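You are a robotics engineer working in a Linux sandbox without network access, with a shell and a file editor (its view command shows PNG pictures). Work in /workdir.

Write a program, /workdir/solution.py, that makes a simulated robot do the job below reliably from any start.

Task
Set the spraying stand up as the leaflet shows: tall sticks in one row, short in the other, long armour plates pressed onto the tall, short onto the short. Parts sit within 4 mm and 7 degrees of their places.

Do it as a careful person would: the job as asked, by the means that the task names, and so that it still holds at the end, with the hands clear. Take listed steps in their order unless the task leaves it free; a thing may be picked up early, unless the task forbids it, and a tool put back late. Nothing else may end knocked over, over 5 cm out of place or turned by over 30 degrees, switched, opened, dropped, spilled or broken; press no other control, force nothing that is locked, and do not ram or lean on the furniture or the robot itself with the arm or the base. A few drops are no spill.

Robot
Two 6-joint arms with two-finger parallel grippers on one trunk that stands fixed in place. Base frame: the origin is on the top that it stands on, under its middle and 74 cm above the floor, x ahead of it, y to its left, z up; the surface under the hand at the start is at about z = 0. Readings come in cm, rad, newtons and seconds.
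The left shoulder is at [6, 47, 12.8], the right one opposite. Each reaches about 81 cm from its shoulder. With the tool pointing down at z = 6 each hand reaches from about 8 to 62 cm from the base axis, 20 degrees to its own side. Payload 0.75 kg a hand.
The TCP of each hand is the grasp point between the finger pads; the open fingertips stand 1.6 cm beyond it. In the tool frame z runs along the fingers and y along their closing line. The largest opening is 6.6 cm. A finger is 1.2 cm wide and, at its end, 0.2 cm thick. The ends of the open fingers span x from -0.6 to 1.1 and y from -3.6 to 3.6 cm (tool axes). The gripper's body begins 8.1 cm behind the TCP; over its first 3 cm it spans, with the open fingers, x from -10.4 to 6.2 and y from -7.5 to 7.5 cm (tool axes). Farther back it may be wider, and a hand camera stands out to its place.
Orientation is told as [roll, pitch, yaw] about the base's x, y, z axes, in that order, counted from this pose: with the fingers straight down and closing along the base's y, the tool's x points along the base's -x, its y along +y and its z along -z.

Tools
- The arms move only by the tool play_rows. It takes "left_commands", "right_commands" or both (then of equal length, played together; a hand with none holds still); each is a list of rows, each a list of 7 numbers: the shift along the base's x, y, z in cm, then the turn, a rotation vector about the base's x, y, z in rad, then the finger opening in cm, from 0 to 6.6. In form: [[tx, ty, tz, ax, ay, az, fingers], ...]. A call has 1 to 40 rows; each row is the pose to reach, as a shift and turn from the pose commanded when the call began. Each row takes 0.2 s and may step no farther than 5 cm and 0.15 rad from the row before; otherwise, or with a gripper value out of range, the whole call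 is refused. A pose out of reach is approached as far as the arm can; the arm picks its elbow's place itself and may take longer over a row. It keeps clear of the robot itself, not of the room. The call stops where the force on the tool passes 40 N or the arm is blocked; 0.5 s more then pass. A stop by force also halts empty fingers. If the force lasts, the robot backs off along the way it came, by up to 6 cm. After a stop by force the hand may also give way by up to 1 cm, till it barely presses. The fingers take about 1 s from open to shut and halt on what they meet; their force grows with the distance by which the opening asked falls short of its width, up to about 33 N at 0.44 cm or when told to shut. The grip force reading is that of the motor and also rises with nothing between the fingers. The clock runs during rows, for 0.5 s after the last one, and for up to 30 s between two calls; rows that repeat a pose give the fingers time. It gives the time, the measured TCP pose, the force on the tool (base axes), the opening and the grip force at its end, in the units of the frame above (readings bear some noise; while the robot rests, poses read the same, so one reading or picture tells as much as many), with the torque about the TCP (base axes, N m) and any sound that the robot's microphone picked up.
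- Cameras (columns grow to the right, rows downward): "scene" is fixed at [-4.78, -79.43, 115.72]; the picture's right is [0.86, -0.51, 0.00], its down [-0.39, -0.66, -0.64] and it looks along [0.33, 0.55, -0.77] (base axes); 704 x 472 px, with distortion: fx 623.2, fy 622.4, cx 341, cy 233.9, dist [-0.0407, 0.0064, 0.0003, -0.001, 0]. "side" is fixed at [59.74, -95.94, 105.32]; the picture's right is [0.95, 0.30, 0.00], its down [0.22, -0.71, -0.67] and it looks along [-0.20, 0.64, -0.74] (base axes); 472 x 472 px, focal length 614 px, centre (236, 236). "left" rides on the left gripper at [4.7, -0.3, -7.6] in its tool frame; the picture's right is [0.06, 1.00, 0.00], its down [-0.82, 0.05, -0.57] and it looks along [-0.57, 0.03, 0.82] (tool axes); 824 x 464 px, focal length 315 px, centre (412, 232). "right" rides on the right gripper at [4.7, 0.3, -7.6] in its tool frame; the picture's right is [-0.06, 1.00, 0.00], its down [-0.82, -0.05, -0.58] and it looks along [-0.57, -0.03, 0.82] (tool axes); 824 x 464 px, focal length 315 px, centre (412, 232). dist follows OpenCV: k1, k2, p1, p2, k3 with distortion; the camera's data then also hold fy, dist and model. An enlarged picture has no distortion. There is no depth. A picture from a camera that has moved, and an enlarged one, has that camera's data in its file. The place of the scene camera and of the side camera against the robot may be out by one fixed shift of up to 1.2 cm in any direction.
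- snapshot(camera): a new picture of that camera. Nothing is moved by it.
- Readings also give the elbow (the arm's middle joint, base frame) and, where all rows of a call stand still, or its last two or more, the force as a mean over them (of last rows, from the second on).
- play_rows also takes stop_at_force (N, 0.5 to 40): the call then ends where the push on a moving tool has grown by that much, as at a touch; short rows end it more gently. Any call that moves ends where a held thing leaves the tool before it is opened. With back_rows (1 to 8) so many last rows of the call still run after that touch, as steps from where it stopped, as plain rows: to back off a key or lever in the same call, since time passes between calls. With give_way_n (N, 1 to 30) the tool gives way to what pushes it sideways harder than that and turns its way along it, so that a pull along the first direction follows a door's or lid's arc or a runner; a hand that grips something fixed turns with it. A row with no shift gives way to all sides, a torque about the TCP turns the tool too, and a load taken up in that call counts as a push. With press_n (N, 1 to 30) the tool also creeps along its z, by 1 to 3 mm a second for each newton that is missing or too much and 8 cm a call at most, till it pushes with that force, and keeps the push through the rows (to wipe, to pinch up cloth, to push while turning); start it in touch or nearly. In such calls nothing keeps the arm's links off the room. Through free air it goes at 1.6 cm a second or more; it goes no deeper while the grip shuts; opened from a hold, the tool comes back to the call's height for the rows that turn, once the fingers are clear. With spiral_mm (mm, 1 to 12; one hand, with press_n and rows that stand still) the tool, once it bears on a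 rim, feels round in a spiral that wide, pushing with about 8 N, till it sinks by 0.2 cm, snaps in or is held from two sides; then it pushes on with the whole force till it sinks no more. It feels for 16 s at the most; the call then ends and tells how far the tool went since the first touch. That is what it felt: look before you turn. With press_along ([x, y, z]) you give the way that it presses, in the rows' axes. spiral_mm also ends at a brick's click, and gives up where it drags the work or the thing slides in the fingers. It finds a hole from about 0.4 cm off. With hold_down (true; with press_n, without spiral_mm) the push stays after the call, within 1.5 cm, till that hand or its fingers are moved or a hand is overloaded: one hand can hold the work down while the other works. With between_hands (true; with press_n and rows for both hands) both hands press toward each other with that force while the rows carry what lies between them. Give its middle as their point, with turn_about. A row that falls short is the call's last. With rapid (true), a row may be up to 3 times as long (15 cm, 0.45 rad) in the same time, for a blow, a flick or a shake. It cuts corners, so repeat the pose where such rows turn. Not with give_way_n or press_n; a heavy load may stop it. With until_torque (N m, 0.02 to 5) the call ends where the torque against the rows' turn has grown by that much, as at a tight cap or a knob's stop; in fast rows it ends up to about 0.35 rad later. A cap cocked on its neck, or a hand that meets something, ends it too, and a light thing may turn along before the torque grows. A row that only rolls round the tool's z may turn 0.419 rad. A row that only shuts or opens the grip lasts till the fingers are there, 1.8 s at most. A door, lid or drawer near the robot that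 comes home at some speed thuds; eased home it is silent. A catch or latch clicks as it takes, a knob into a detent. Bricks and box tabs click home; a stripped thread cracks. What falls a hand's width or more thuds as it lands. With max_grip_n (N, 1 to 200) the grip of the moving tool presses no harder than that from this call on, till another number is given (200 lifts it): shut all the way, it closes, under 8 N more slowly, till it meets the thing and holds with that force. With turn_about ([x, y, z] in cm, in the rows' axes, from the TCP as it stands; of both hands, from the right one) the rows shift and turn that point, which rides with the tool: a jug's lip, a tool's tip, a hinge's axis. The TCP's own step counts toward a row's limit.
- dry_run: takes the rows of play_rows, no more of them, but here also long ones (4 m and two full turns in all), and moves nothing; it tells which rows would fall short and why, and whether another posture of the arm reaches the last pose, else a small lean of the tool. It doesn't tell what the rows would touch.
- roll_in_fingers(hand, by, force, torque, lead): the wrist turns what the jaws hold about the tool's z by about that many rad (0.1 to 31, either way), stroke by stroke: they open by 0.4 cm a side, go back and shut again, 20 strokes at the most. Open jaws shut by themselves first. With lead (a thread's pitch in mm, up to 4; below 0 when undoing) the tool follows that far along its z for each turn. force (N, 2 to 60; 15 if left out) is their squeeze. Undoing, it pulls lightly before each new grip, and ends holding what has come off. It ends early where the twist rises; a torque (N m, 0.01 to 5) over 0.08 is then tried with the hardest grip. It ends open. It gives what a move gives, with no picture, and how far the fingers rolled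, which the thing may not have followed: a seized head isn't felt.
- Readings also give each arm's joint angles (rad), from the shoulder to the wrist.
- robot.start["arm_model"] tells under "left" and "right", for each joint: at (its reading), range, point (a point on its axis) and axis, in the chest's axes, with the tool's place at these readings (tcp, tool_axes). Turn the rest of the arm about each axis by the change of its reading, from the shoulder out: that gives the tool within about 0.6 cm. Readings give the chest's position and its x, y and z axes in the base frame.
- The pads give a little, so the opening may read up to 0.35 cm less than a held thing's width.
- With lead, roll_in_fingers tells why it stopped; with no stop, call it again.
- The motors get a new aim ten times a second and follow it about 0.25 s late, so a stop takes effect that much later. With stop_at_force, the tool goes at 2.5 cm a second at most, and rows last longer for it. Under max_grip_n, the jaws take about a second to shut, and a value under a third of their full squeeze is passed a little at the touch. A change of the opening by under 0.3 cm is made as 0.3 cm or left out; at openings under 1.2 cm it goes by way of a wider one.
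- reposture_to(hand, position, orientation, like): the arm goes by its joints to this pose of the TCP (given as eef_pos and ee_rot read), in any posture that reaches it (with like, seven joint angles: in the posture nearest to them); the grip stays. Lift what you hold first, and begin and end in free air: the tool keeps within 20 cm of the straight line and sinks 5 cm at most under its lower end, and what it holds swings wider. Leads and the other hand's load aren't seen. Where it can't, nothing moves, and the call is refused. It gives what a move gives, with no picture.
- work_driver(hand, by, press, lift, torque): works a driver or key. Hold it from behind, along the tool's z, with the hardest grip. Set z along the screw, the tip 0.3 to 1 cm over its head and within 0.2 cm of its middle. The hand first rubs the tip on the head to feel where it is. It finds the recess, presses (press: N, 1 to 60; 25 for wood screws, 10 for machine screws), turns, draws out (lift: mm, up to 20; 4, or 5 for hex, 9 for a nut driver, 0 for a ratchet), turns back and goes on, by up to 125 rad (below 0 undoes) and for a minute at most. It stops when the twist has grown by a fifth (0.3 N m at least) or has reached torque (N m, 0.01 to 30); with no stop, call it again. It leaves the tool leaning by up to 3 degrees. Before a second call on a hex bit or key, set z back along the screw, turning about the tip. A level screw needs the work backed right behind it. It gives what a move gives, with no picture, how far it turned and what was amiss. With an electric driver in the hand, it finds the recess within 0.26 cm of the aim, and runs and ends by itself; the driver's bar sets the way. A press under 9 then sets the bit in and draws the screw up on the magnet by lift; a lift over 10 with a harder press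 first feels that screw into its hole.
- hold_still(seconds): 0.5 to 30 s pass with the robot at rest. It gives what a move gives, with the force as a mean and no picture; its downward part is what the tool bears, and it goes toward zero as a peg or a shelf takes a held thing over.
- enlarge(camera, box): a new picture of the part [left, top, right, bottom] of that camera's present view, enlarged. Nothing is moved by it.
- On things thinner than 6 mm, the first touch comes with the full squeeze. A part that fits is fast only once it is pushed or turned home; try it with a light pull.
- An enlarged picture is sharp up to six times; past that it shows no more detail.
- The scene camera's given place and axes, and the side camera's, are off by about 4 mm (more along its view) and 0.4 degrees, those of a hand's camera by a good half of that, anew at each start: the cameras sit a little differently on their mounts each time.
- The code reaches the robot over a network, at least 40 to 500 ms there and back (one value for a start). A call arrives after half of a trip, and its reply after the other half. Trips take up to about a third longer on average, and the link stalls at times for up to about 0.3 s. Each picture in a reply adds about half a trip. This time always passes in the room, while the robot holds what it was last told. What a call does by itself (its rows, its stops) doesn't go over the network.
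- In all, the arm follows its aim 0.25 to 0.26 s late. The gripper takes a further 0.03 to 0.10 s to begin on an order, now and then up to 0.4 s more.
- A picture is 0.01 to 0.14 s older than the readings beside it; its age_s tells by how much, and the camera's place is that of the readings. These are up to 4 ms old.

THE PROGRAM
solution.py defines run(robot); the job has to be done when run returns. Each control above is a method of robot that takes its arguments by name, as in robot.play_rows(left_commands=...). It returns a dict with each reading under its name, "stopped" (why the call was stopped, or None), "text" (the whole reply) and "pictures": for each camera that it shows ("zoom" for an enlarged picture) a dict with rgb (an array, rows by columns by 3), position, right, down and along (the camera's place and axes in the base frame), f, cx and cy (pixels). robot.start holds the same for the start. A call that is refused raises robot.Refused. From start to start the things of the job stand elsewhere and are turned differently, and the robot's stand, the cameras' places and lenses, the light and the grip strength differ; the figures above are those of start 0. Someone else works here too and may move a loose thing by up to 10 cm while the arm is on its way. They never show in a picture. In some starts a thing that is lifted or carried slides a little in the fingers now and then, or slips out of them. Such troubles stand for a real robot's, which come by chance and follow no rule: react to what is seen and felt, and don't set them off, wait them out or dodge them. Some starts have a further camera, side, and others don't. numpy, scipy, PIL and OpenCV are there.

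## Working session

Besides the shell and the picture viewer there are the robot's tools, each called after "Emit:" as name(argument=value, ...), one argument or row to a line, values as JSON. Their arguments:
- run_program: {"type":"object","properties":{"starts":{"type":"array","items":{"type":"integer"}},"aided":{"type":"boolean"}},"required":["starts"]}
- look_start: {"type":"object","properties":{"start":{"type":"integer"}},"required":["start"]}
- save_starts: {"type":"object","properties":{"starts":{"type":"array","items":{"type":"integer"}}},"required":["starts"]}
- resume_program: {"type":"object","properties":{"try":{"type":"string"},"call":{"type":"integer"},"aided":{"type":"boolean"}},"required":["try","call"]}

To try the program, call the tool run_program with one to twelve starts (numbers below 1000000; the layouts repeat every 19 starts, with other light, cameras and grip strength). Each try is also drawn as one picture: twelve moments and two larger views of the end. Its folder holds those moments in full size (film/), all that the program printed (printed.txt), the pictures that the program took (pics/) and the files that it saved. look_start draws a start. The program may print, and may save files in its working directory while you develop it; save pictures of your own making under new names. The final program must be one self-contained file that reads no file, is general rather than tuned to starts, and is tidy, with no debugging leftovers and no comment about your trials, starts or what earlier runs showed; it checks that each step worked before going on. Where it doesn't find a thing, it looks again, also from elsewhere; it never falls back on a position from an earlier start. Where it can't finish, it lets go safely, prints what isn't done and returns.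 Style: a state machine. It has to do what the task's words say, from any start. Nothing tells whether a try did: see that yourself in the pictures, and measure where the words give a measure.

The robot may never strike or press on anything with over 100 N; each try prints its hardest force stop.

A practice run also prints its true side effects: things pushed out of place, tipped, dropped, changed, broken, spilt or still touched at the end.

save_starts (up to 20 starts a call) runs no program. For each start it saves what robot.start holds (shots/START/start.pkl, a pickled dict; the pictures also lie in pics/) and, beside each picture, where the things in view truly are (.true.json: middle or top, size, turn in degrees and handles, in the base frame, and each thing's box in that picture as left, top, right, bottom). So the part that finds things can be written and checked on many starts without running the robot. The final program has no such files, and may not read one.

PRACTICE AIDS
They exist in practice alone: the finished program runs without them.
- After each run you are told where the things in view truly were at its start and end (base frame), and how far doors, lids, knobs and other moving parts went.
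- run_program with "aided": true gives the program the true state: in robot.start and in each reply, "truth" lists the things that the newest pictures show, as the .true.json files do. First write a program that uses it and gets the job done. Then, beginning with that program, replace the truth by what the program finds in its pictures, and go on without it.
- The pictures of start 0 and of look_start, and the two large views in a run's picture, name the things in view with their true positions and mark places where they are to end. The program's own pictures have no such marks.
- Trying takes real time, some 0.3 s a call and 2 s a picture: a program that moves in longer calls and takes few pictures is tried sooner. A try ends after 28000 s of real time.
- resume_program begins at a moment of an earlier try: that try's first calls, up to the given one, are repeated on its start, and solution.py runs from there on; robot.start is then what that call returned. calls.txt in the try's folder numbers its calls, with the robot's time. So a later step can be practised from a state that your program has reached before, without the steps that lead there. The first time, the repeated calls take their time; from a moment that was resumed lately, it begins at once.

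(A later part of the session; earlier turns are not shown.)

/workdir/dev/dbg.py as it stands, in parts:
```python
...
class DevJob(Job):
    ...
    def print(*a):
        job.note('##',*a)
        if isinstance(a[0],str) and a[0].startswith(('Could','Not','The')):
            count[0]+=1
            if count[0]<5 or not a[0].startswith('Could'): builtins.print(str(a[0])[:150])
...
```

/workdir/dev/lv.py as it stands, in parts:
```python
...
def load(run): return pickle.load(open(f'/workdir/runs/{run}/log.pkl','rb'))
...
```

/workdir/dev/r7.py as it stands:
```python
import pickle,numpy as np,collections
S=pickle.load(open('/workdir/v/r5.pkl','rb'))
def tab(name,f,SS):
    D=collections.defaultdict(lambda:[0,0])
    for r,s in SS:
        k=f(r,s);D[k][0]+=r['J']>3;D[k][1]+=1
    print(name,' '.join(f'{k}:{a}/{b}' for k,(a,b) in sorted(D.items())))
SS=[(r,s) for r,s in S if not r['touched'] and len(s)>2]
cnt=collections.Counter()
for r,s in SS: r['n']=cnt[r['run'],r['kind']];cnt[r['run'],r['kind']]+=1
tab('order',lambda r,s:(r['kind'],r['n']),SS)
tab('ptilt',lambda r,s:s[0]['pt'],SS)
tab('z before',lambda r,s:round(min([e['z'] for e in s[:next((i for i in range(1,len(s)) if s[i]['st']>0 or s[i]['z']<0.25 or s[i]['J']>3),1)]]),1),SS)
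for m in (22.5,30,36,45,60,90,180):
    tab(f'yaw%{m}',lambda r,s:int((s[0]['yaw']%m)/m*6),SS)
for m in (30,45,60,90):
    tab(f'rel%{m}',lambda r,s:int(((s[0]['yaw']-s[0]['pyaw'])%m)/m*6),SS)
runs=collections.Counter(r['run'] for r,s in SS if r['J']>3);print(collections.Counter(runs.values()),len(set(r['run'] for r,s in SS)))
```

```bash
cd /workdir/dev; for f in xj1 xj2 xj3 xj4 xj5 xj6; do echo "== $f"; cat $f.py | head -30 | cut -c1-190; done; cat n6b.py; python3 r7.py
```

```text
== xj1
import numpy as np
def run(robot):
    V=np.array([-0.215,-0.473,-1.693,-0.028,0.017,0.006]);cur=[np.zeros(6)];prev=[None]
    def state(r):
        T=r['truth'];st=sorted([t for t in T if t['name'].startswith('tall')],key=lambda t:t['centre'][1])
        p=max([t for t in T if 'plate' in t['name']],key=lambda t:t['centre'][2]);return st,p
    prev[0]=state(robot.start)[0]
    def go(*fr,side=(0,0)):
        P=[V*f+np.r_[side,0,0,0,0] for f in fr]
        r=robot.play_rows(right_commands=[list(p-cur[0])+[0.0] for p in P]);cur[0]=P[-1]
        st,p=state(r);J=max(abs((a['yaw']-b['yaw']+180)%360-180) for a,b in list(zip(st,prev[0]))[1:]);prev[0]=st
        return f"{p['centre'][2]-11.2:.1f}/{r['right_force'][2]:.0f}"+(f' J{J:.0f}' if J else '')+(' '+r['heard'] if r.get('heard') else '')
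    print('fine',' | '.join(go(f) for f in np.arange(0.1,1.35,0.1)))
    for side in [(0,0),(0,0),(0.2,0),(-0.2,0),(0,0.2),(0,-0.2),(0,0),(0,0)]:
        print(side,go(0.5,-0.3,-0.6,-0.6),go(-0.3,0,0,side=side),go(0.5,1,1,side=side),go(1.16,1.33,1.33,side=side))
    print([(t['centre'],t['tilt']) for t in prev[0]])
== xj2
import numpy as np
def run(robot):
    prev=[None]
    def state(r):
        T=r['truth'];st=sorted([t for t in T if t['name'].startswith('tall')],key=lambda t:t['centre'][1])
        p=max([t for t in T if 'plate' in t['name']],key=lambda t:t['centre'][2]);return st,p
    prev[0]=state(robot.start)[0]
    for k in K:
        r=robot.play_rows(**k)
        st,p=state(r);J=max(abs((a['yaw']-b['yaw']+180)%360-180) for a,b in list(zip(st,prev[0]))[1:]);prev[0]=st
        print(r['t'],r['right_eef_pos'],r['right_force'],J,r.get('heard',''))
== xj3
import numpy as np,pickle,time
def run(robot):
    V=np.array([-0.215,-0.473,-1.693,-0.028,0.017,0.006]);cur=[np.zeros(6)];prev=[None];log=[];g=np.random.default_rng(1);t0=time.time()
    def state(r):
        T=r['truth'];st=[t for t in T if t['name'].startswith('tall')]
        p=max([t for t in T if 'plate' in t['name']],key=lambda t:t['centre'][2]);return st,p
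    prev[0]=state(robot.start)[0]
    def go(*fr,side):
        P=[V*f+side for f in fr]
        r=robot.play_rows(right_commands=[list(p-cur[0])+[0.0] for p in P]);cur[0]=P[-1]
        st,p=state(r);J=max([abs((a['yaw']-b['yaw']+180)%360-180) for a,b in list(zip(st,prev[0]))[1:]] or [0]);prev[0]=st
        log.append((fr,side,J,p,st,{k:r[k] for k in r if k.startswith('right') or k in('heard','t')}))
        if J>3 or r.get('heard'): print(len(log),fr[-1],np.round(side,2),J,p['centre'],p['tilt'],st[0]['tilt'],r['right_force'],r.get('heard',''))
        return 'snap' in str(r.get('heard',''))
    for n in range(200):
        side=np.r_[g.normal(0,0.15,2),0,g.normal(0,0.025,3)]
        if go(0,-0.55,-0.55,side=side) or go(0,0.7,0.7,side=side): break
    pickle.dump(log,open('log.pkl','wb'))
    print(n,time.time()-t0,[(t['centre'],t['tilt']) for t in prev[0]])
== xj4
import numpy as np,pickle,time
def run(robot):
    cur=[np.zeros(6)];prev=[None];log=[];g=np.random.default_rng(1);t0=time.time()
    def state(r):
        T=r['truth'];st=[t for t in T if t['name'].startswith('tall')]
        p=max([t for t in T if 'plate' in t['name']],key=lambda t:t['centre'][2]);return st,p
    prev[0]=state(robot.start)[0];hole=np.array(prev[0][0]['centre'][:2])
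    def go(P,tag):
        d=P-cur[0];r=robot.play_rows(right_commands=[list(d*f)+[0.0] for f in (0.25,0.75,1,1)]);cur[0]=P
        st,p=state(r);J=max([abs((a['yaw']-b['yaw']+180)%360-180) for a,b in list(zip(st,prev[0]))[1:]] or [0]);prev[0]=st
        log.append((tag,P,J,p,st,{k:r[k] for k in r if k.startswith('right') or k in('heard','t')}))
        if J>3 or r.get('heard'): print(len(log),tag,J,log[-2][3]['centre'],p['centre'],p['tilt'],st[0]['tilt'],r['right_force'],r.get('heard',''))
        if 'snap' in str(r.get('heard','')): raise StopIteration
        return np.array(p['centre'])
    try:
      for n in range(150):
        P=cur[0].copy();P[2]=1.9;P[3:]=g.normal(0,0.012,3);p=go(P,'up')
        aim=hole+g.uniform(-0.2,0.2,2)
        P=P.copy();P[:2]+=0.8*(aim-p[:2]);P[2]=0.55;p=go(P,'near')
        if np.linalg.norm(p[:2]-hole)>0.3: continue
        P=P.copy();P[2]=-0.9;go(P,'down')
    except StopIteration: pass
    finally: pickle.dump(log,open('log.pkl','wb'))
    print(n,sum(l[0]=='down' for l in log),time.time()-t0,[(t['centre'],t['tilt']) for t in prev[0]])
== xj5
class JoltJob(DevJob):
    def sticks(s):
        S=s.world.calibration.stand;T=s.robot.last.get('truth') or []
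        return [t for t in T if 'stick' in t['name'] and abs(apply(inv(S),t['centre'])[1])<10 and abs(apply(inv(S),t['centre'])[0])<4 and np.linalg.norm((t['centre']-s.over_place(0))[:2])>2]
    def press(s):
        hold,arm=s.hold,s.arm;snaps=arm.snaps;out=''
        for n in range(11):
            if n:
                arm.creep(hold.foot,s.over_place(1.5),stride=0.7)
                if n%2: s.robot.hold_still(seconds=20)
                arm.trim(hold.foot,s.over_place(0))
            A=s.sticks()
            arm.creep(hold.foot,s.over_place(0.0))
            B=s.sticks();J=0
            for t in A:
                u=min(B or [t],key=lambda u:np.linalg.norm(np.subtract(u['centre'],t['centre'])));J=max(J,abs((u['yaw']-t['yaw']+180)%360-180))
            out+='.' if J==0 else f'[{J:.0f}]';s.note('## CYCLE',n,J,len(s.robot.calls),s.miss())
            if arm.snaps>snaps: break
        s.result=getattr(s,'result','')+' '+arm.name[0]+out
        if arm.snaps>snaps:
            hold.part.home=True;return State.RELEASE
        return super().press()
    def finish(s):
        builtins.print(getattr(s,'result',''));return State.FINISH
    def STOP(s,_): return not s.world.open_places(LONG_PLATE) or s.troubles>3
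DevJob=JoltJob
== xj6
import numpy as np
def run(robot):
    def show(tag,r):
        T=r['truth'];st=[t for t in T if t['name'].startswith('tall')];p=min([t for t in T if 'plate' in t['name']],key=lambda t:np.linalg.norm(np.subtract(t['centre'],r['right_eef_pos'])))
        print(tag,r['t'],r['right_eef_pos'],r['right_force'],p['centre'],p['tilt'],' '.join(f"{t['centre'][2]}/{t['tilt']}/{t['yaw']:.0f}" for t in st),r.get('heard',''))
    show('start',robot.start)
    V=np.array([-0.083,-0.065,-0.56,-0.009,0.007,0.001,0])
    show('push',robot.play_rows(right_commands=[list(V*4)]))
    for k in range(2): show('still',robot.play_rows(right_commands=[[0]*7]))
from lv import *
import re,glob,os,collections
rows=[]
for d in sorted(sum((glob.glob(f'/workdir/runs/{p}_start*') for p in '016,018,019,024,028,029,030,031'.split(',')),[])):
    if not os.path.exists(d+'/calls.pkl') or not os.path.exists(d+'/trace.txt'): continue
    C=pickle.load(open(d+'/calls.pkl','rb'));L=pickle.load(open(d+'/log.pkl','rb'))
    if not L or not C[5][2].get('truth'): continue
    ins={}
    def near(T,c,r=1.0): 
        u=[t for t in T or [] if 'stick' in t['name'] and np.linalg.norm(np.subtract(t['centre'],c)[:2])<r and t['tilt']<10]
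        return u[0] if u else None
    for l in open(d+'/trace.txt'):
        m=re.match(r'INSERT>RELEASE call (\d+)-(\d+) look (\d+)',l)
        if m:
            a,b,lk=map(int,m.groups());i=b-1
            while C[i][0]!='play_rows': i-=1
            f,k,r=C[i];h='left' if 'left_commands' in k else 'right'
            me=near(C[b-1][2]['truth'],r[h+'_eef_pos'],2.2)
            if me:
                aft=near(C[b+1][2]['truth'],me['centre'])
                ins[tuple(np.round(np.array(me['centre'][:2])/2.7).astype(int))]=dict(c=me['centre'],dz=round(me['centre'][2]-(6.5 if 'tall' in me['name'] else 5.0),1),tilt=me['tilt'],F=r[h+'_force'][2],yaw=aft['yaw'] if aft else me['yaw'],b=b,touched=0)
        m=re.match(r'PRESS>\w+ call (\d+)-(\d+) look (\d+)',l)
        if not m: continue
        a,b,lk=map(int,m.groups());e=L[lk-1];T0=C[a-1][2]['truth'];h=e['arm'];tcp=e['tool'][:3,3]
        if not T0: continue
        pl=[t for t in T0 if 'plate' in t['name'] and t['centre'][2]>8.6 and np.linalg.norm(t['centre']-tcp)<3]
        if not pl: continue
        pl=pl[0];sts=[t for t in T0 if 'stick' in t['name'] and t['tilt']<10 and abs(apply(inv(e['stand']),t['centre'])[1])<10]
        own=near(sts,pl['centre'])
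        if not own: continue
        I=[v for v in ins.values() if np.linalg.norm(np.subtract(v['c'],own['centre'])[:2])<1.2]
        if not I: continue
        I=max(I,key=lambda v:v['b'])
        J=0;prev=[t for t in sts if t is not own]
        for i in range(a,min(b,a+8)):
            T=C[i][2].get('truth') or [];new=[]
            for t in prev:
                u=near(T,t['centre'],.8)
                if u: J=max(J,abs((u['yaw']-t['yaw']+180)%360-180));new.append(u)
            prev=new
        rows.append(dict(run=d[-11:],J=J,kind=pl['name'][0],dz=I['dz'],tilt=I['tilt'],F=I['F'],spun=abs((own['yaw']-I['yaw']+180)%360-180),touched=I['touched'],own=own,pl=pl,call=a))
        I['touched']+=1
pickle.dump(rows,open('/workdir/v/n6.pkl','wb'))
for r in rows:
    if r['J']>3: print({k:v for k,v in r.items() if k not in('own','pl')})
R=[r for r in rows if not r['touched']]
for name,f,RR in (('touched',lambda r:min(r['touched'],1),rows),('spun',lambda r:r['spun']>3,R),('dz',lambda r:r['dz'],[r for r in R if r['spun']<=3]),('tilt',lambda r:r['tilt'],[r for r in R if r['spun']<=3]),('F',lambda r:int(r['F']//3*3),[r for r in R if r['spun']<=3])):
    print(name,{v:(sum(r['J']>3 for r in RR if f(r)==v),sum(f(r)==v for r in RR)) for v in sorted({f(r) for r in RR})})
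order ('l', 0):7/80 ('l', 1):10/80 ('l', 2):4/75 ('l', 3):2/67 ('s', 0):5/56 ('s', 1):5/53 ('s', 2):3/51 ('s', 3):1/46
ptilt 0:7/85 1:16/279 2:11/115 3:1/18 4:2/5 5:0/2 6:0/1 7:0/3
z before 0.2:0/1 0.3:3/41 0.4:6/56 0.5:8/84 0.6:6/62 0.7:8/75 0.8:2/49 0.9:2/46 1.0:0/22 1.1:2/24 1.2:0/20 1.3:0/16 1.4:0/8 1.5:0/3 1.9:0/1
yaw%22.5 0:3/96 1:7/58 2:5/124 3:4/33 4:12/155 5:6/42
yaw%30 0:14/174 1:1/28 2:6/61 3:4/174 4:3/28 5:9/43
yaw%36 0:6/134 1:4/57 2:3/73 3:6/58 4:12/121 5:6/65
yaw%45 0:4/94 1:4/34 2:12/163 3:6/60 4:5/123 5:6/34
yaw%60 0:11/130 1:6/172 2:5/34 3:4/72 4:4/63 5:7/37
yaw%90 0:6/63 1:6/69 2:3/46 3:2/65 4:12/154 5:8/111
yaw%180 0:8/79 1:4/84 2:13/230 3:4/53 4:1/27 5:7/35
rel%30 0:14/169 1:1/26 2:6/64 3:4/171 4:3/29 5:9/49
rel%45 0:4/92 1:4/42 2:12/158 3:6/60 4:5/121 5:6/35
rel%60 0:4/68 1:4/63 2:7/40 3:11/127 4:6/172 5:5/38
rel%90 0:6/64 1:6/69 2:3/46 3:2/70 4:12/149 5:8/110
Counter({1: 25, 2: 6}) 80
```

```bash
cd /workdir/dev; cat > s2.py <<'E'
import pickle,numpy as np,collections
S=pickle.load(open('/workdir/v/r5.pkl','rb'))
SS=[(r,s) for r,s in S if not r['touched'] and len(s)>2]
def tab(name,f,SS):
    D=collections.defaultdict(lambda:[0,0])
    for r,s in SS:
        k=f(r,s);D[k][0]+=r['J']>3;D[k][1]+=1
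    print(name,' '.join(f'{k}:{a}/{b}' for k,(a,b) in sorted(D.items())))
tab('run',lambda r,s:r['run'].split('_')[0][-3:],SS)
tab('reltilt',lambda r,s:r['tilt'],SS)
tab('yaw30',lambda r,s:int(s[0]['yaw']%30),SS)
tab('yaw',lambda r,s:int(round(s[0]['yaw']/15)*15),SS)
tab('st0',lambda r,s:s[0]['st'],SS)
for r,s in SS:
    if r['J']>3: print(r['run'],r['call'],r['kind'],r['tilt'],r['dz'],' '.join(f"{'*' if e['J']>3 else ''}{e['z']:.1f}/{e['st']}/{np.linalg.norm(e['d']):.1f}/{e['yaw']:.0f}/{e['F']:.0f}" for e in s[:5]))
E
python3 s2.py; diff ../src_029/90_job.py ../src_030/90_job.py | head -60; diff ../src_028/90_job.py ../src_029/90_job.py | head -60
```

```text
run 016:2/38 018:4/89 019:3/30 024:1/39 028:4/89 029:6/52 030:10/86 031:7/85
reltilt 0:1/57 1:11/144 2:11/164 3:14/135 4:0/7 6:0/1
yaw30 0:4/67 1:4/61 2:5/31 3:0/9 4:1/6 5:0/6 6:1/7 7:0/4 8:0/7 9:0/4 10:0/4 11:0/4 12:1/10 13:4/15 14:1/28 15:0/95 16:3/54 17:0/13 18:1/4 19:0/8 20:1/5 21:1/6 22:0/4 23:1/9 24:0/4 25:0/3 26:2/6 27:0/1 28:2/5 29:5/28
yaw -180:2/15 -165:3/51 -150:4/36 -135:1/37 -120:9/107 -105:3/118 -90:3/41 -75:2/19 -60:1/10 -45:0/12 -30:1/11 -15:0/2 0:1/3 30:0/1 45:0/2 60:1/3 75:1/5 90:0/2 105:0/1 135:0/3 150:0/5 165:2/11 180:3/13
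st0 0:37/504 1:0/1 2:0/1 6:0/1 7:0/1
/016_start5 151 l 2 0.0 0.9/0/0.1/-151/0 *0.1/2/0.4/-150/-3 *0.1/2/0.4/-150/8 0.1/2/0.4/-150/13 0.0/3/0.6/-150/9
/016_start6 233 l 3 0.0 1.2/0/0.1/-121/0 0.5/0/0.1/-121/3 *0.1/0/0.1/-122/4 0.1/0/0.1/-122/8 0.0/0/0.2/-122/13
018_start21 189 l 3 0.1 1.5/0/0.1/-120/0 1.1/0/0.1/-120/2 0.5/0/0.1/-120/1 *0.2/3/0.5/-118/1 *0.1/2/0.5/-119/6
018_start26 488 s 3 0.1 1.3/0/0.1/-118/0 1.0/0/0.1/-118/2 0.7/0/0.1/-118/2 *0.2/0/0.1/-117/-0 *0.1/1/0.2/-114/3
018_start29 432 s 1 0.0 1.4/0/0.1/-4/0 1.0/0/0.1/-4/2 0.7/0/0.1/-4/2 *0.3/3/0.2/-24/3 0.2/3/0.2/-24/3
018_start29 462 s 3 0.0 1.4/0/0.1/168/0 1.1/0/0.1/168/3 1.1/0/0.0/168/1 0.7/0/0.1/168/3 *0.1/1/0.1/-170/2
019_start41 281 l 3 0.1 1.3/0/0.1/73/0 1.1/0/0.0/73/2 *0.4/0/0.2/100/1 *0.0/3/0.4/108/11 0.0/2/0.4/108/10
019_start42 277 l 2 0.0 1.1/0/0.1/166/0 0.6/0/0.1/166/3 *0.1/1/0.1/177/15 *0.0/1/0.1/176/18 0.0/1/0.1/176/21
019_start44 516 s 2 0.1 1.4/0/0.1/-118/0 1.4/0/0.0/-118/0 1.0/0/0.1/-118/-1 0.7/0/0.1/-118/2 *0.1/3/0.2/-127/12
024_start29 275 l 1 0.0 1.4/0/0.1/-120/0 0.7/0/0.0/-120/4 0.5/0/0.0/-120/2 0.4/0/0.1/-120/3 *0.3/2/0.3/-114/-0
028_start52 430 s 1 0.0 1.3/0/0.2/-119/0 0.9/0/0.2/-119/1 *0.5/1/0.3/-73/3 *0.1/3/0.4/-72/3 *0.5/0/0.1/-71/-2
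028_start56 528 s 1 0.0 1.5/0/0.1/-29/0 1.1/0/0.1/-29/2 0.7/0/0.1/-29/4 *0.2/1/0.2/-5/3 *0.1/1/0.1/-5/6
028_start59 497 s 3 0.1 1.4/0/0.1/-86/0 0.7/0/0.3/-86/1 *0.4/2/0.3/-30/3 *0.1/1/0.2/-30/3 0.3/1/0.2/-30/-3
028_start59 532 s 1 0.0 1.0/0/0.1/-159/0 0.5/0/0.0/-159/2 *0.4/4/0.5/-143/2 1.2/2/0.3/-144/-3 1.3/1/0.4/-144/-4
029_start64 174 l 3 0.4 0.9/0/0.2/-137/0 0.4/0/0.1/-137/1 *0.1/1/0.1/-125/4 0.1/1/0.1/-125/7 0.1/1/0.0/-125/7
029_start67 257 l 3 0.5 1.2/0/0.0/178/0 0.7/0/0.1/178/2 *0.2/1/0.1/168/3 *0.1/1/0.1/168/4 0.1/1/0.1/168/5
029_start67 1368 s 2 0.5 1.1/0/0.1/-70/0 *0.6/1/0.4/-83/1 0.2/3/0.4/-82/0 0.4/1/0.3/-82/-4 1.1/0/0.2/-82/-2
029_start68 204 l 1 0.2 1.3/0/0.1/179/0 0.5/0/0.1/179/2 *0.1/0/0.1/-177/4 0.3/0/0.2/-178/-2 0.5/0/0.1/-178/-4
029_start72 222 l 1 0.4 1.5/0/0.0/58/0 1.4/0/0.0/58/2 0.8/0/0.1/58/1 *0.2/0/0.1/58/1 *0.1/1/0.1/65/-0
029_start73 160 l 2 0.4 1.5/0/0.1/-107/0 1.5/0/0.1/-107/2 0.6/0/0.1/-107/-1 0.4/0/0.1/-107/1 *0.1/0/0.0/-106/4
030_start77 243 l 2 0.0 1.2/0/0.1/179/0 0.7/0/0.1/179/-1 0.4/0/0.1/179/1 *0.1/2/0.2/150/8 0.1/2/0.2/150/6
030_start77 456 s 3 0.0 0.6/0/0.0/-58/0 *0.5/1/0.1/-65/2 *0.2/1/0.1/-53/1 0.1/0/0.2/-53/5 0.7/0/0.1/-53/0
030_start79 178 l 3 0.0 1.5/0/0.1/-90/0 1.1/0/0.2/-90/2 0.5/0/0.1/-90/2 *0.1/1/0.0/-91/2 0.6/0/0.1/-91/-1
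030_start80 250 l 3 0.0 1.2/0/0.1/-149/0 0.9/0/0.1/-149/3 0.5/0/0.1/-149/2 *0.2/0/0.1/-110/-1 *0.1/0/0.1/-115/4
030_start80 288 l 0 0.0 1.2/0/0.0/-168/0 1.0/0/0.0/-168/2 0.3/0/0.0/-168/2 0.5/0/0.0/-168/1 *0.1/1/0.0/-170/5
030_start82 166 l 2 0.1 1.2/0/0.1/-120/0 0.5/0/0.0/-120/2 *0.1/1/0.2/-90/9 *0.1/0/0.1/-91/10 0.2/1/0.2/-91/-3
030_start84 508 s 2 0.0 1.4/0/0.1/-97/0 0.9/0/0.1/-97/-0 0.7/0/0.1/-97/3 0.4/0/0.1/-97/4 *0.1/1/0.1/-97/9
030_start84 584 s 2 0.0 0.8/0/0.1/-174/0 *0.3/3/0.3/-177/-2 0.8/2/0.4/-177/-4 1.5/2/0.5/-177/-4 2.0/2/0.5/-177/-4
030_start86 524 s 2 0.0 1.0/0/0.0/-118/0 0.6/0/0.0/-118/2 *0.2/0/0.0/-116/2 *0.1/1/0.1/-116/5 0.1/1/0.1/-116/6
030_start87 227 l 3 0.0 1.3/0/0.1/-151/0 0.7/0/0.1/-151/-0 0.6/0/0.1/-151/1 *0.1/0/0.1/-129/1 0.1/1/0.1/-129/1
031_start91 583 s 1 0.0 1.1/0/0.0/-104/0 0.6/0/0.0/-104/3 *0.2/1/0.1/-84/3 0.1/1/0.1/-84/9 0.1/1/0.1/-84/11
031_start92 199 l 1 0.0 1.3/0/0.1/-118/0 0.9/0/0.1/-118/-0 0.5/0/0.1/-118/3 0.3/0/0.0/-118/3 *0.1/1/0.2/-115/7
031_start93 294 l 1 0.1 1.2/0/0.0/-154/0 0.8/0/0.0/-154/4 0.4/0/0.0/-154/4 *0.1/1/0.1/-159/7 0.6/0/0.1/-159/-1
031_start94 286 l 1 0.0 1.1/0/0.0/-74/0 0.9/0/0.1/-74/2 0.6/0/0.1/-74/0 *0.6/4/0.7/-82/2 *0.4/3/0.5/-79/-1
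031_start95 191 l 2 0.0 1.2/0/0.2/-166/0 0.8/0/0.2/-166/3 0.5/0/0.2/-166/3 *0.1/1/0.1/-179/6 *0.3/1/0.2/-177/-1
031_start96 181 l 3 0.0 1.4/0/0.0/-107/0 1.2/0/0.1/-107/3 0.7/0/0.0/-107/2 *0.1/0/0.0/-80/4 0.2/1/0.2/-80/-4
031_start99 217 l 3 0.1 1.3/0/0.1/-179/0 0.6/0/0.2/-179/1 0.5/0/0.1/-179/2 0.3/0/0.1/-179/2 *0.2/1/0.1/-145/4
248c248
<                     and max((sight.scale_at(part.centre) for sight in part.sights), default=0) < 12]
---
>                     and part.best_scale < 12]
265a266
>                 raise Trouble(f"the {kind.name} does not show where it was")
335c336
<         """The peg is led most of the way and slides home by itself: held askew, it would jam and lift the stand."""
---
>         """The stick is led all the way in and pushed home; it is never let fall into its hole."""
343c344,349
<         arm.creep(hold.pinch, self.over_place(0.5 + np.linalg.norm(hold.pinch - hold.foot)))
---
>         home = self.over_place(np.linalg.norm(hold.pinch - hold.foot))
>         arm.creep(hold.pinch, home)
>         for _ in arm.push(hold.pinch, home[2], (5, 9, 11)):
>             if self.miss()[1] < -0.5:
>                 break
>         arm.relax()
391d396
<         arm.set_grip(self.opening)
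393c398
<         part.T, part.sights, part.failures, part.failed_grasps = place.T, [], 0, []
---
>         part.T, part.sights, part.failures = place.T, [], 0
397a403
>         arm.set_grip(self.opening)
465c471
<             self.leg.part.failed_grasps.append((self.leg.arm, self.leg.part.T @ self.leg.grasp))
---
>             self.world.failed_grasps.append((self.leg.arm, self.leg.part.T @ self.leg.grasp))
122c122,123
<     def measure_hold(self):
---
>     def measure_hold(self, strict=True):
>         """Looks how the part sits in the fingers; unless strict, it is enough that they feel it."""
124c125
<         if self.hold.lost or not self.hold.measure(view, self.world):
---
>         if self.hold.lost or (not self.hold.measure(view, self.world) and strict):
298c299
<         self.measure_hold()
---
>         self.measure_hold(strict=False)
317c318
<         self.world.scan(self.measure_hold())
---
>         self.world.scan(self.measure_hold(strict=False))
334c335
<         """Once the peg is well in its hole it is never drawn out again: askew, it would lift the stand."""
---
>         """The peg is led most of the way and slides home by itself: held askew, it would jam and lift the stand."""
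342c343
<         arm.creep(hold.pinch, self.over_place(np.linalg.norm(hold.pinch - hold.foot)))
---
>         arm.creep(hold.pinch, self.over_place(0.5 + np.linalg.norm(hold.pinch - hold.foot)))
```

```bash
cd /workdir/dev; cat > s3.py <<'E'
import pickle,numpy as np,collections
S=pickle.load(open('/workdir/v/r5.pkl','rb'))
SS=[(r,s) for r,s in S if not r['touched'] and len(s)>2]
def tab(name,f,SS):
    D=collections.defaultdict(lambda:[0,0])
    for r,s in SS:
        k=f(r,s);D[k][0]+=r['J']>3;D[k][1]+=1
    print(name,' '.join(f'{k}:{a}/{b}' for k,(a,b) in sorted(D.items())))
def pre(s):
    i=next((i for i in range(1,len(s)) if s[i]['z']<0.35 or s[i]['J']>3),len(s)-1);return s[:i],s[i]
tab('early',lambda r,s:any(e['st']>0 or e['yaw']!=s[0]['yaw'] for e in pre(s)[0]),SS)
tab('zlast',lambda r,s:round(pre(s)[0][-1]['z'],1),SS)
tab('dlast',lambda r,s:round(np.linalg.norm(pre(s)[0][-1]['d']),2),SS)
tab('st at contact',lambda r,s:pre(s)[1]['st'],SS)
tab('z at contact',lambda r,s:round(pre(s)[1]['z'],1),SS)
tab('ptilt',lambda r,s:pre(s)[0][-1]['pt'],SS)
rng=np.random.default_rng(1)
for k in rng.choice(len(SS),25):
    r,s=SS[k]
    if r['J']<=3: print(r['run'],r['kind'],' '.join(f"{e['z']:.1f}/{e['st']}/{np.linalg.norm(e['d']):.1f}/{e['yaw']:.0f}/{e['F']:.0f}" for e in s[:8]))
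E
python3 s3.py
```

```text
early False:37/438 True:0/70
zlast 0.4:6/96 0.5:10/110 0.6:6/69 0.7:8/85 0.8:2/55 0.9:2/47 1.0:1/19 1.1:2/15 1.2:0/3 1.3:0/3 1.4:0/4 1.5:0/2
dlast 0.0:9/57 0.1:14/172 0.14:11/123 0.2:1/43 0.22:1/71 0.28:0/13 0.3:0/4 0.32:1/14 0.36:0/4 0.4:0/1 0.42:0/1 0.45:0/4 0.5:0/1
st at contact 0:13/154 1:14/240 2:4/79 3:4/23 4:2/9 5:0/3
z at contact 0.0:0/7 0.1:16/255 0.2:8/133 0.3:6/104 0.4:3/3 0.5:2/2 0.6:2/2 0.8:0/1 1.4:0/1
ptilt 0:5/91 1:19/267 2:11/122 3:0/16 4:2/5 5:0/1 6:0/2 7:0/3 8:0/1
028_start58 l 1.5/0/0.1/-165/0 1.1/0/0.1/-165/2 0.7/0/0.1/-165/2 0.5/0/0.1/-165/2 0.1/0/0.1/-163/3 0.1/0/0.0/-163/7 0.1/0/0.1/-163/3 0.7/0/0.1/-163/-4
028_start60 s 1.2/0/0.0/-105/0 0.5/1/0.1/-105/-0 0.1/1/0.1/-102/10 0.3/0/0.1/-102/-2 0.6/0/0.1/-102/-4 1.0/0/0.1/-102/-3 1.2/0/0.1/-102/-1 0.7/0/0.1/-102/1
/016_start3 l 1.5/0/0.1/-134/0 1.2/0/0.1/-134/2 0.6/0/0.1/-134/1 0.5/0/0.1/-134/2 0.1/1/0.1/-131/2 0.1/1/0.1/-131/0 0.1/1/0.1/-131/6 0.1/1/0.1/-131/6
018_start27 l 1.1/0/0.2/-165/0 0.8/0/0.1/-165/2 0.5/0/0.1/-165/2 0.3/0/0.1/-165/3 0.1/0/0.1/-165/4 0.1/0/0.1/-165/12 0.1/0/0.1/-165/15 0.0/0/0.2/-165/17
030_start87 l 1.4/0/0.1/-129/0 0.6/0/0.2/-129/-0 0.1/2/0.4/-127/1 0.4/1/0.3/-127/-2 0.9/0/0.1/-127/0 1.0/0/0.1/-127/-4 1.3/0/0.0/-127/-4 1.0/0/0.1/-127/-1
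031_start96 l 1.5/0/0.1/-106/0 1.2/0/0.1/-106/2 0.9/0/0.1/-106/4 0.5/0/0.1/-106/3 0.1/0/0.1/-107/5 0.8/0/0.3/-107/-2 1.4/0/0.2/-107/-4 1.0/0/0.2/-107/0
018_start36 s 1.2/0/0.1/-107/0 0.5/2/0.4/-107/-0 0.3/3/0.4/-107/3 0.3/3/0.4/-106/2 0.1/3/0.4/-106/7 0.0/3/0.4/-106/10 0.0/2/0.2/-106/16 0.0/1/0.2/-106/-1
024_start21 l 1.1/0/0.1/-120/0 0.7/0/0.1/-120/2 0.2/0/0.1/-121/2 0.1/1/0.0/-121/4 0.1/0/0.0/-121/5 0.1/0/0.0/-121/6 0.5/0/0.1/-121/-4 1.2/0/0.1/-121/-2
031_start90 l 1.0/0/0.1/-90/0 0.3/1/0.2/-90/3 0.2/0/0.1/-91/2 0.1/2/0.3/-91/5 0.4/0/0.1/-91/0 0.5/0/0.1/-91/-3 1.2/0/0.2/-91/-3 0.8/0/0.2/-91/1
028_start55 l 1.4/0/0.0/-147/0 1.0/0/0.1/-147/2 0.6/0/0.1/-147/1 0.3/1/0.2/-147/2 0.1/1/0.1/-146/5 0.1/0/0.0/-146/9 0.4/0/0.1/-146/-1 0.7/0/0.0/-146/-4
019_start38 s 1.3/0/0.0/-120/0 0.8/0/0.1/-120/3 0.1/2/0.2/-121/12 0.1/1/0.1/-121/16 0.0/1/0.1/-121/21 0.0/2/0.2/-121/20 -0.1/1/0.1/-121/24 0.0/1/0.1/-121/2
030_start87 s 1.6/0/0.2/-119/0 1.1/0/0.1/-119/2 0.5/0/0.1/-119/3 0.1/0/0.0/-119/5 0.6/0/0.2/-119/-2 0.8/0/0.3/-119/-5 1.1/0/0.3/-119/-5 1.4/0/0.3/-119/-4
019_start37 l 1.3/0/0.1/6/0 0.9/0/0.1/6/4 0.6/0/0.1/6/3 0.1/0/0.0/6/13 0.1/0/0.1/6/17 0.0/0/0.1/6/15 0.0/1/0.1/6/17 0.0/0/0.0/6/19
028_start53 s 1.2/0/0.1/-119/0 0.6/1/0.3/-119/-1 0.2/2/0.3/-117/3 0.1/0/0.0/-117/7 0.3/0/0.1/-117/-1 0.5/0/0.1/-117/-3 1.0/0/0.1/-117/-2 0.1/1/0.1/-117/0
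029_start71 s 0.7/0/0.1/-120/0 0.3/0/0.1/-120/1 0.1/0/0.1/-86/1 0.8/0/0.0/-87/-3 1.5/0/0.2/-87/-4 1.2/0/0.1/-87/-2 0.8/0/0.1/-87/0 0.4/0/0.1/-87/2
028_start63 l 1.4/0/0.1/-164/0 1.2/0/0.0/-164/0 0.8/0/0.1/-164/2 0.2/1/0.1/-163/2 0.1/1/0.1/-163/9 0.2/0/0.1/-163/-2 0.7/0/0.1/-163/-1 0.9/0/0.0/-163/-4
018_start22 l 1.4/0/0.1/-179/0 0.9/0/0.1/-179/-0 0.5/0/0.1/-179/1 0.2/1/0.1/-178/2 0.2/1/0.2/-177/-1 0.1/1/0.1/-177/9 0.1/1/0.1/-177/11 0.1/1/0.2/-177/10
/016_start2 s 1.4/0/0.1/-89/0 1.2/0/0.1/-89/2 0.4/1/0.2/-89/-1 0.1/1/0.2/-89/2 0.1/0/0.1/-88/6 0.1/1/0.2/-88/9 0.1/0/0.1/-88/16 0.1/1/0.2/-88/19
031_start90 l 1.4/0/0.1/-120/0 1.1/0/0.2/-120/3 0.9/0/0.2/-120/4 0.5/0/0.1/-120/4 0.1/1/0.2/-120/9 0.3/0/0.1/-120/-0 0.7/0/0.1/-120/-1 1.2/0/0.2/-120/-2
030_start81 s 1.4/0/0.2/-104/0 0.8/0/0.0/-104/2 0.2/2/0.1/-105/3 0.1/0/0.0/-105/9 0.2/2/0.1/-105/-2 0.4/0/0.0/-105/-4 0.7/0/0.1/-105/-4 1.4/0/0.4/-105/-4
031_start88 l 1.4/0/0.1/-107/0 0.4/1/0.4/-107/2 0.1/1/0.2/-107/6 0.2/1/0.2/-107/-2 0.6/0/0.1/-107/-4 0.9/0/0.1/-107/-2 1.1/0/0.0/-107/-5 0.8/0/0.1/-107/2
028_start62 s 1.4/0/0.1/-172/0 0.8/0/0.2/-172/2 0.5/0/0.1/-172/4 0.1/0/0.1/-172/3 0.6/0/0.1/-172/-2 1.1/0/0.3/-172/2 1.2/0/0.2/-172/-3 0.8/0/0.1/-172/2
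030_start87 l 1.5/0/0.1/-135/0 1.2/0/0.1/-135/1 0.5/0/0.1/-135/2 0.5/0/0.1/-135/1 0.1/1/0.1/-134/3 0.1/1/0.1/-134/1 0.1/1/0.1/-134/6 0.7/0/0.1/-134/2
```

```bash
cd /workdir; sed -n 1,400p runs/031_start95/trace.txt | grep -n "" | sed -n 38,135p | cut -c1-170
```

```text
38:ALIGN>PRESS call 156-161 look 49 t None cpu 1.0 
39:PRESS>RELEASE call 161-172 look 49 t 300.5 cpu 0.1 
40:RELEASE>CHECK call 172-174 look 49 t 304.7 cpu 0.0 
41:CHECK>CHOOSE call 174-175 look 50 t None cpu 0.4 [-0.   -0.01 -0.02  0.09  0.23 -0.21]True
42:CHOOSE>APPROACH call 175-175 look 50 t None cpu 0.2 right long plate [35.37  5.17  1.44] up[-0.  0.  1.] w1.8 -> 2 cost 4.0 z[ 0.48 -0.13 -0.87]
43:APPROACH>GRIP call 175-177 look 51 t None cpu 1.4 
44:GRIP>CARRY call 177-182 look 52 t 320.8 cpu 0.4 
45:CARRY>ALIGN call 182-185 look 53 t 327.8 cpu 0.2 
46:ALIGN>PRESS call 185-191 look 55 t None cpu 0.9 
47:PRESS>RELEASE call 191-208 look 55 t 358.3 cpu 0.1 
48:RELEASE>CHECK call 208-210 look 55 t 362.7 cpu 0.0 
49:CHECK>CHOOSE call 210-211 look 56 t None cpu 1.0 [ 0.02 -0.03  0.03  0.16  0.33 -0.3 ]True
50:CHOOSE>APPROACH call 211-211 look 56 t None cpu 1.0 left long plate [26.16 24.19  1.43] up[-0.   -0.01  1.  ] w1.8 -> [27.68  0.64  1.45] cost 4.8 z[ 0.01  0.   -1.  ]
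51:APPROACH>GRIP call 211-214 look 57 t None cpu 0.4 
52:GRIP>CARRY call 214-220 look 58 t 383.0 cpu 0.5 
53:CARRY>ALIGN call 220-222 look 59 t 386.1 cpu 0.2 
54:ALIGN>SET_DOWN call 222-223 look 60 t None cpu 0.2 
55:SET_DOWN>RELEASE call 223-226 look 60 t 391.4 cpu 0.0 
56:RELEASE>CHECK call 226-228 look 60 t 395.2 cpu 0.0 
57:CHECK>CHOOSE call 228-229 look 61 t None cpu 0.3 
58:CHOOSE>APPROACH call 229-229 look 61 t None cpu 0.1 right long plate [27.73  0.71  1.43] up[ 0. -0.  1.] w1.8 -> 0 cost 2.7 z[ 0.  0. -1.]
59:APPROACH>GRIP call 229-232 look 62 t None cpu 1.0 
60:GRIP>CARRY call 232-238 look 63 t 417.1 cpu 0.4 
61:CARRY>ALIGN call 238-240 look 64 t 420.9 cpu 0.1 
62:ALIGN>PRESS call 240-250 look 67 t None cpu 1.0 
63:## Could not press a plate onto its stick: the long plate does not go onto its pin
64:PRESS>RECOVER call 250-262 look 68 t None cpu 0.3 
65:RECOVER>CARRY call 262-268 look 68 t 457.5 cpu 0.0 
66:CARRY>ALIGN call 268-270 look 69 t 459.2 cpu 0.2 
67:ALIGN>PRESS call 270-277 look 71 t None cpu 0.9 
68:## Could not press a plate onto its stick: the long plate does not go onto its pin
69:PRESS>RECOVER call 277-292 look 72 t None cpu 0.2 
70:RECOVER>CARRY call 292-298 look 72 t 497.1 cpu 0.0 
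71:CARRY>ALIGN call 298-300 look 73 t 500.1 cpu 0.2 
72:## Could not line the part up just above its place: the long plate does not come over its place
73:ALIGN>RECOVER call 300-316 look 77 t 518.8 cpu 1.5 
74:RECOVER>CARRY call 316-321 look 77 t 525.6 cpu 0.0 
75:CARRY>ALIGN call 321-323 look 78 t 527.3 cpu 0.2 
76:ALIGN>PRESS call 323-327 look 80 t None cpu 1.5 
77:PRESS>RELEASE call 327-338 look 80 t 548.0 cpu 0.1 
78:RELEASE>CHECK call 338-340 look 80 t 552.8 cpu 0.0 
79:CHECK>CHOOSE call 340-341 look 81 t None cpu 1.4 [-0.   -0.05  0.01 -1.92 -0.02 -2.94]True
80:CHOOSE>SEARCH call 341-341 look 81 t None cpu 0.0 
81:SEARCH>CHOOSE call 341-343 look 82 t None cpu 2.9 [0, 0, 0, 0]
82:CHOOSE>APPROACH call 343-343 look 82 t None cpu 0.8 right tall stick [ 38.93 -17.86   3.8 ] up[-1. -0.  0.] w1.2 -> 0 cost 10.1 z[ 0.48  0.15 -0.87]
83:APPROACH>GRIP call 343-345 look 83 t None cpu 0.5 
84:GRIP>CARRY call 345-353 look 84 t 579.5 cpu 0.2 
85:CARRY>ALIGN call 353-356 look 85 t 587.0 cpu 0.3 
86:ALIGN>INSERT call 356-362 look 88 t None cpu 1.0 
87:INSERT>RELEASE call 362-366 look 89 t 598.5 cpu 0.3 
88:RELEASE>CHECK call 366-368 look 89 t 602.7 cpu 0.0 
89:CHECK>CHOOSE call 368-369 look 90 t None cpu 0.9 [ 0.    0.12 -0.02  0.19  0.03  0.67]False
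90:CHOOSE>APPROACH call 369-369 look 90 t None cpu 1.2 left long plate [49.33 31.84  1.03] up[0.03 0.55 0.83] w4.4 -> [27.68  0.64  1.45] cost 5.9 z[-0.17 -0.41 -0.9 ]
91:APPROACH>GRIP call 369-372 look 91 t None cpu 2.2 
92:GRIP>CARRY call 372-377 look 92 t 627.4 cpu 2.1 
93:CARRY>ALIGN call 377-380 look 93 t 634.0 cpu 0.2 
94:ALIGN>SET_DOWN call 380-381 look 94 t None cpu 0.2 
95:SET_DOWN>RELEASE call 381-385 look 94 t 641.2 cpu 0.0 
96:RELEASE>CHECK call 385-387 look 94 t 645.0 cpu 0.0 
97:CHECK>CHOOSE call 387-388 look 95 t None cpu 1.3 
98:CHOOSE>APPROACH call 388-388 look 95 t None cpu 0.1 right long plate [27.63  0.66  1.43] up[0. 0. 1.] w1.8 -> 0 cost 2.7 z[-0.  0. -1.]
99:APPROACH>GRIP call 388-391 look 96 t None cpu 0.5 
100:GRIP>CARRY call 391-397 look 97 t 667.5 cpu 0.4 
101:CARRY>ALIGN call 397-399 look 98 t 671.5 cpu 0.2 
102:ALIGN>PRESS call 399-405 look 100 t None cpu 1.5 
103:PRESS>RELEASE call 405-425 look 100 t 707.8 cpu 0.1 
104:RELEASE>CHECK call 425-427 look 100 t 712.4 cpu 0.0 
105:CHECK>CHOOSE call 427-428 look 101 t None cpu 0.4 [-0.03 -0.   -0.02  0.11  0.16  0.42]True
106:CHOOSE>APPROACH call 428-428 look 101 t None cpu 0.2 right short stick [ 43.5  -43.7    4.63] up[-0.  0.  1.] w1.2 -> 7 cost 2.3 z[ 0.26  0.   -0.97]
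107:APPROACH>GRIP call 428-430 look 102 t None cpu 0.3 
108:GRIP>CARRY call 430-437 look 103 t 729.6 cpu 0.1 
109:CARRY>ALIGN call 437-440 look 104 t 736.4 cpu 0.2 
110:ALIGN>INSERT call 440-446 look 107 t None cpu 2.3 
111:INSERT>RELEASE call 446-451 look 108 t 749.7 cpu 0.2 
112:RELEASE>CHECK call 451-453 look 108 t 753.9 cpu 0.0 
113:CHECK>CHOOSE call 453-454 look 109 t None cpu 2.7 [ 0.    0.02  0.01 -0.11 -0.11  1.1 ]False
114:CHOOSE>APPROACH call 454-454 look 109 t None cpu 0.2 right short stick [ 43.58 -38.68   4.63] up[-0.  0.  1.] w1.2 -> 6 cost 2.4 z[ 0.18  0.18 -0.97]
115:APPROACH>GRIP call 454-456 look 110 t None cpu 0.3 
116:GRIP>CARRY call 456-464 look 111 t 774.7 cpu 0.1 
117:CARRY>ALIGN call 464-466 look 112 t 780.1 cpu 0.2 
118:ALIGN>INSERT call 466-472 look 115 t None cpu 1.1 
119:INSERT>RELEASE call 472-477 look 116 t 792.7 cpu 0.2 
120:RELEASE>CHECK call 477-479 look 116 t 797.3 cpu 0.0 
121:CHECK>CHOOSE call 479-480 look 117 t None cpu 0.3 [-0.01  0.03  0.01 -0.26 -0.1   1.02]False
122:CHOOSE>APPROACH call 480-480 look 117 t None cpu 0.1 right short stick [ 43.67 -33.65   4.63] up[-0. -0.  1.] w1.2 -> 5 cost 2.3 z[ 0.18  0.18 -0.97]
123:APPROACH>GRIP call 480-482 look 118 t None cpu 0.7 
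124:GRIP>CARRY call 482-492 look 119 t 818.4 cpu 0.1 
125:CARRY>ALIGN call 492-494 look 120 t 823.0 cpu 0.3 
126:ALIGN>INSERT call 494-502 look 123 t None cpu 1.1 
127:INSERT>RELEASE call 502-505 look 124 t 835.9 cpu 0.2 
128:RELEASE>CHECK call 505-507 look 124 t 840.7 cpu 0.0 
129:CHECK>CHOOSE call 507-508 look 125 t None cpu 1.6 [ 0.02 -0.02  0.01 -0.18 -0.    0.98]False
130:CHOOSE>APPROACH call 508-508 look 125 t None cpu 0.1 right short stick [ 43.74 -28.64   4.64] up[ 0. -0.  1.] w1.2 -> 4 cost 2.2 z[ 0.23  0.13 -0.97]
131:APPROACH>GRIP call 508-510 look 126 t None cpu 0.3 
132:GRIP>CARRY call 510-520 look 127 t 862.4 cpu 0.2 
133:CARRY>ALIGN call 520-522 look 128 t 866.4 cpu 0.2 
134:ALIGN>INSERT call 522-532 look 132 t None cpu 2.0 
135:INSERT>RELEASE call 532-538 look 133 t 885.6 cpu 0.2 
```

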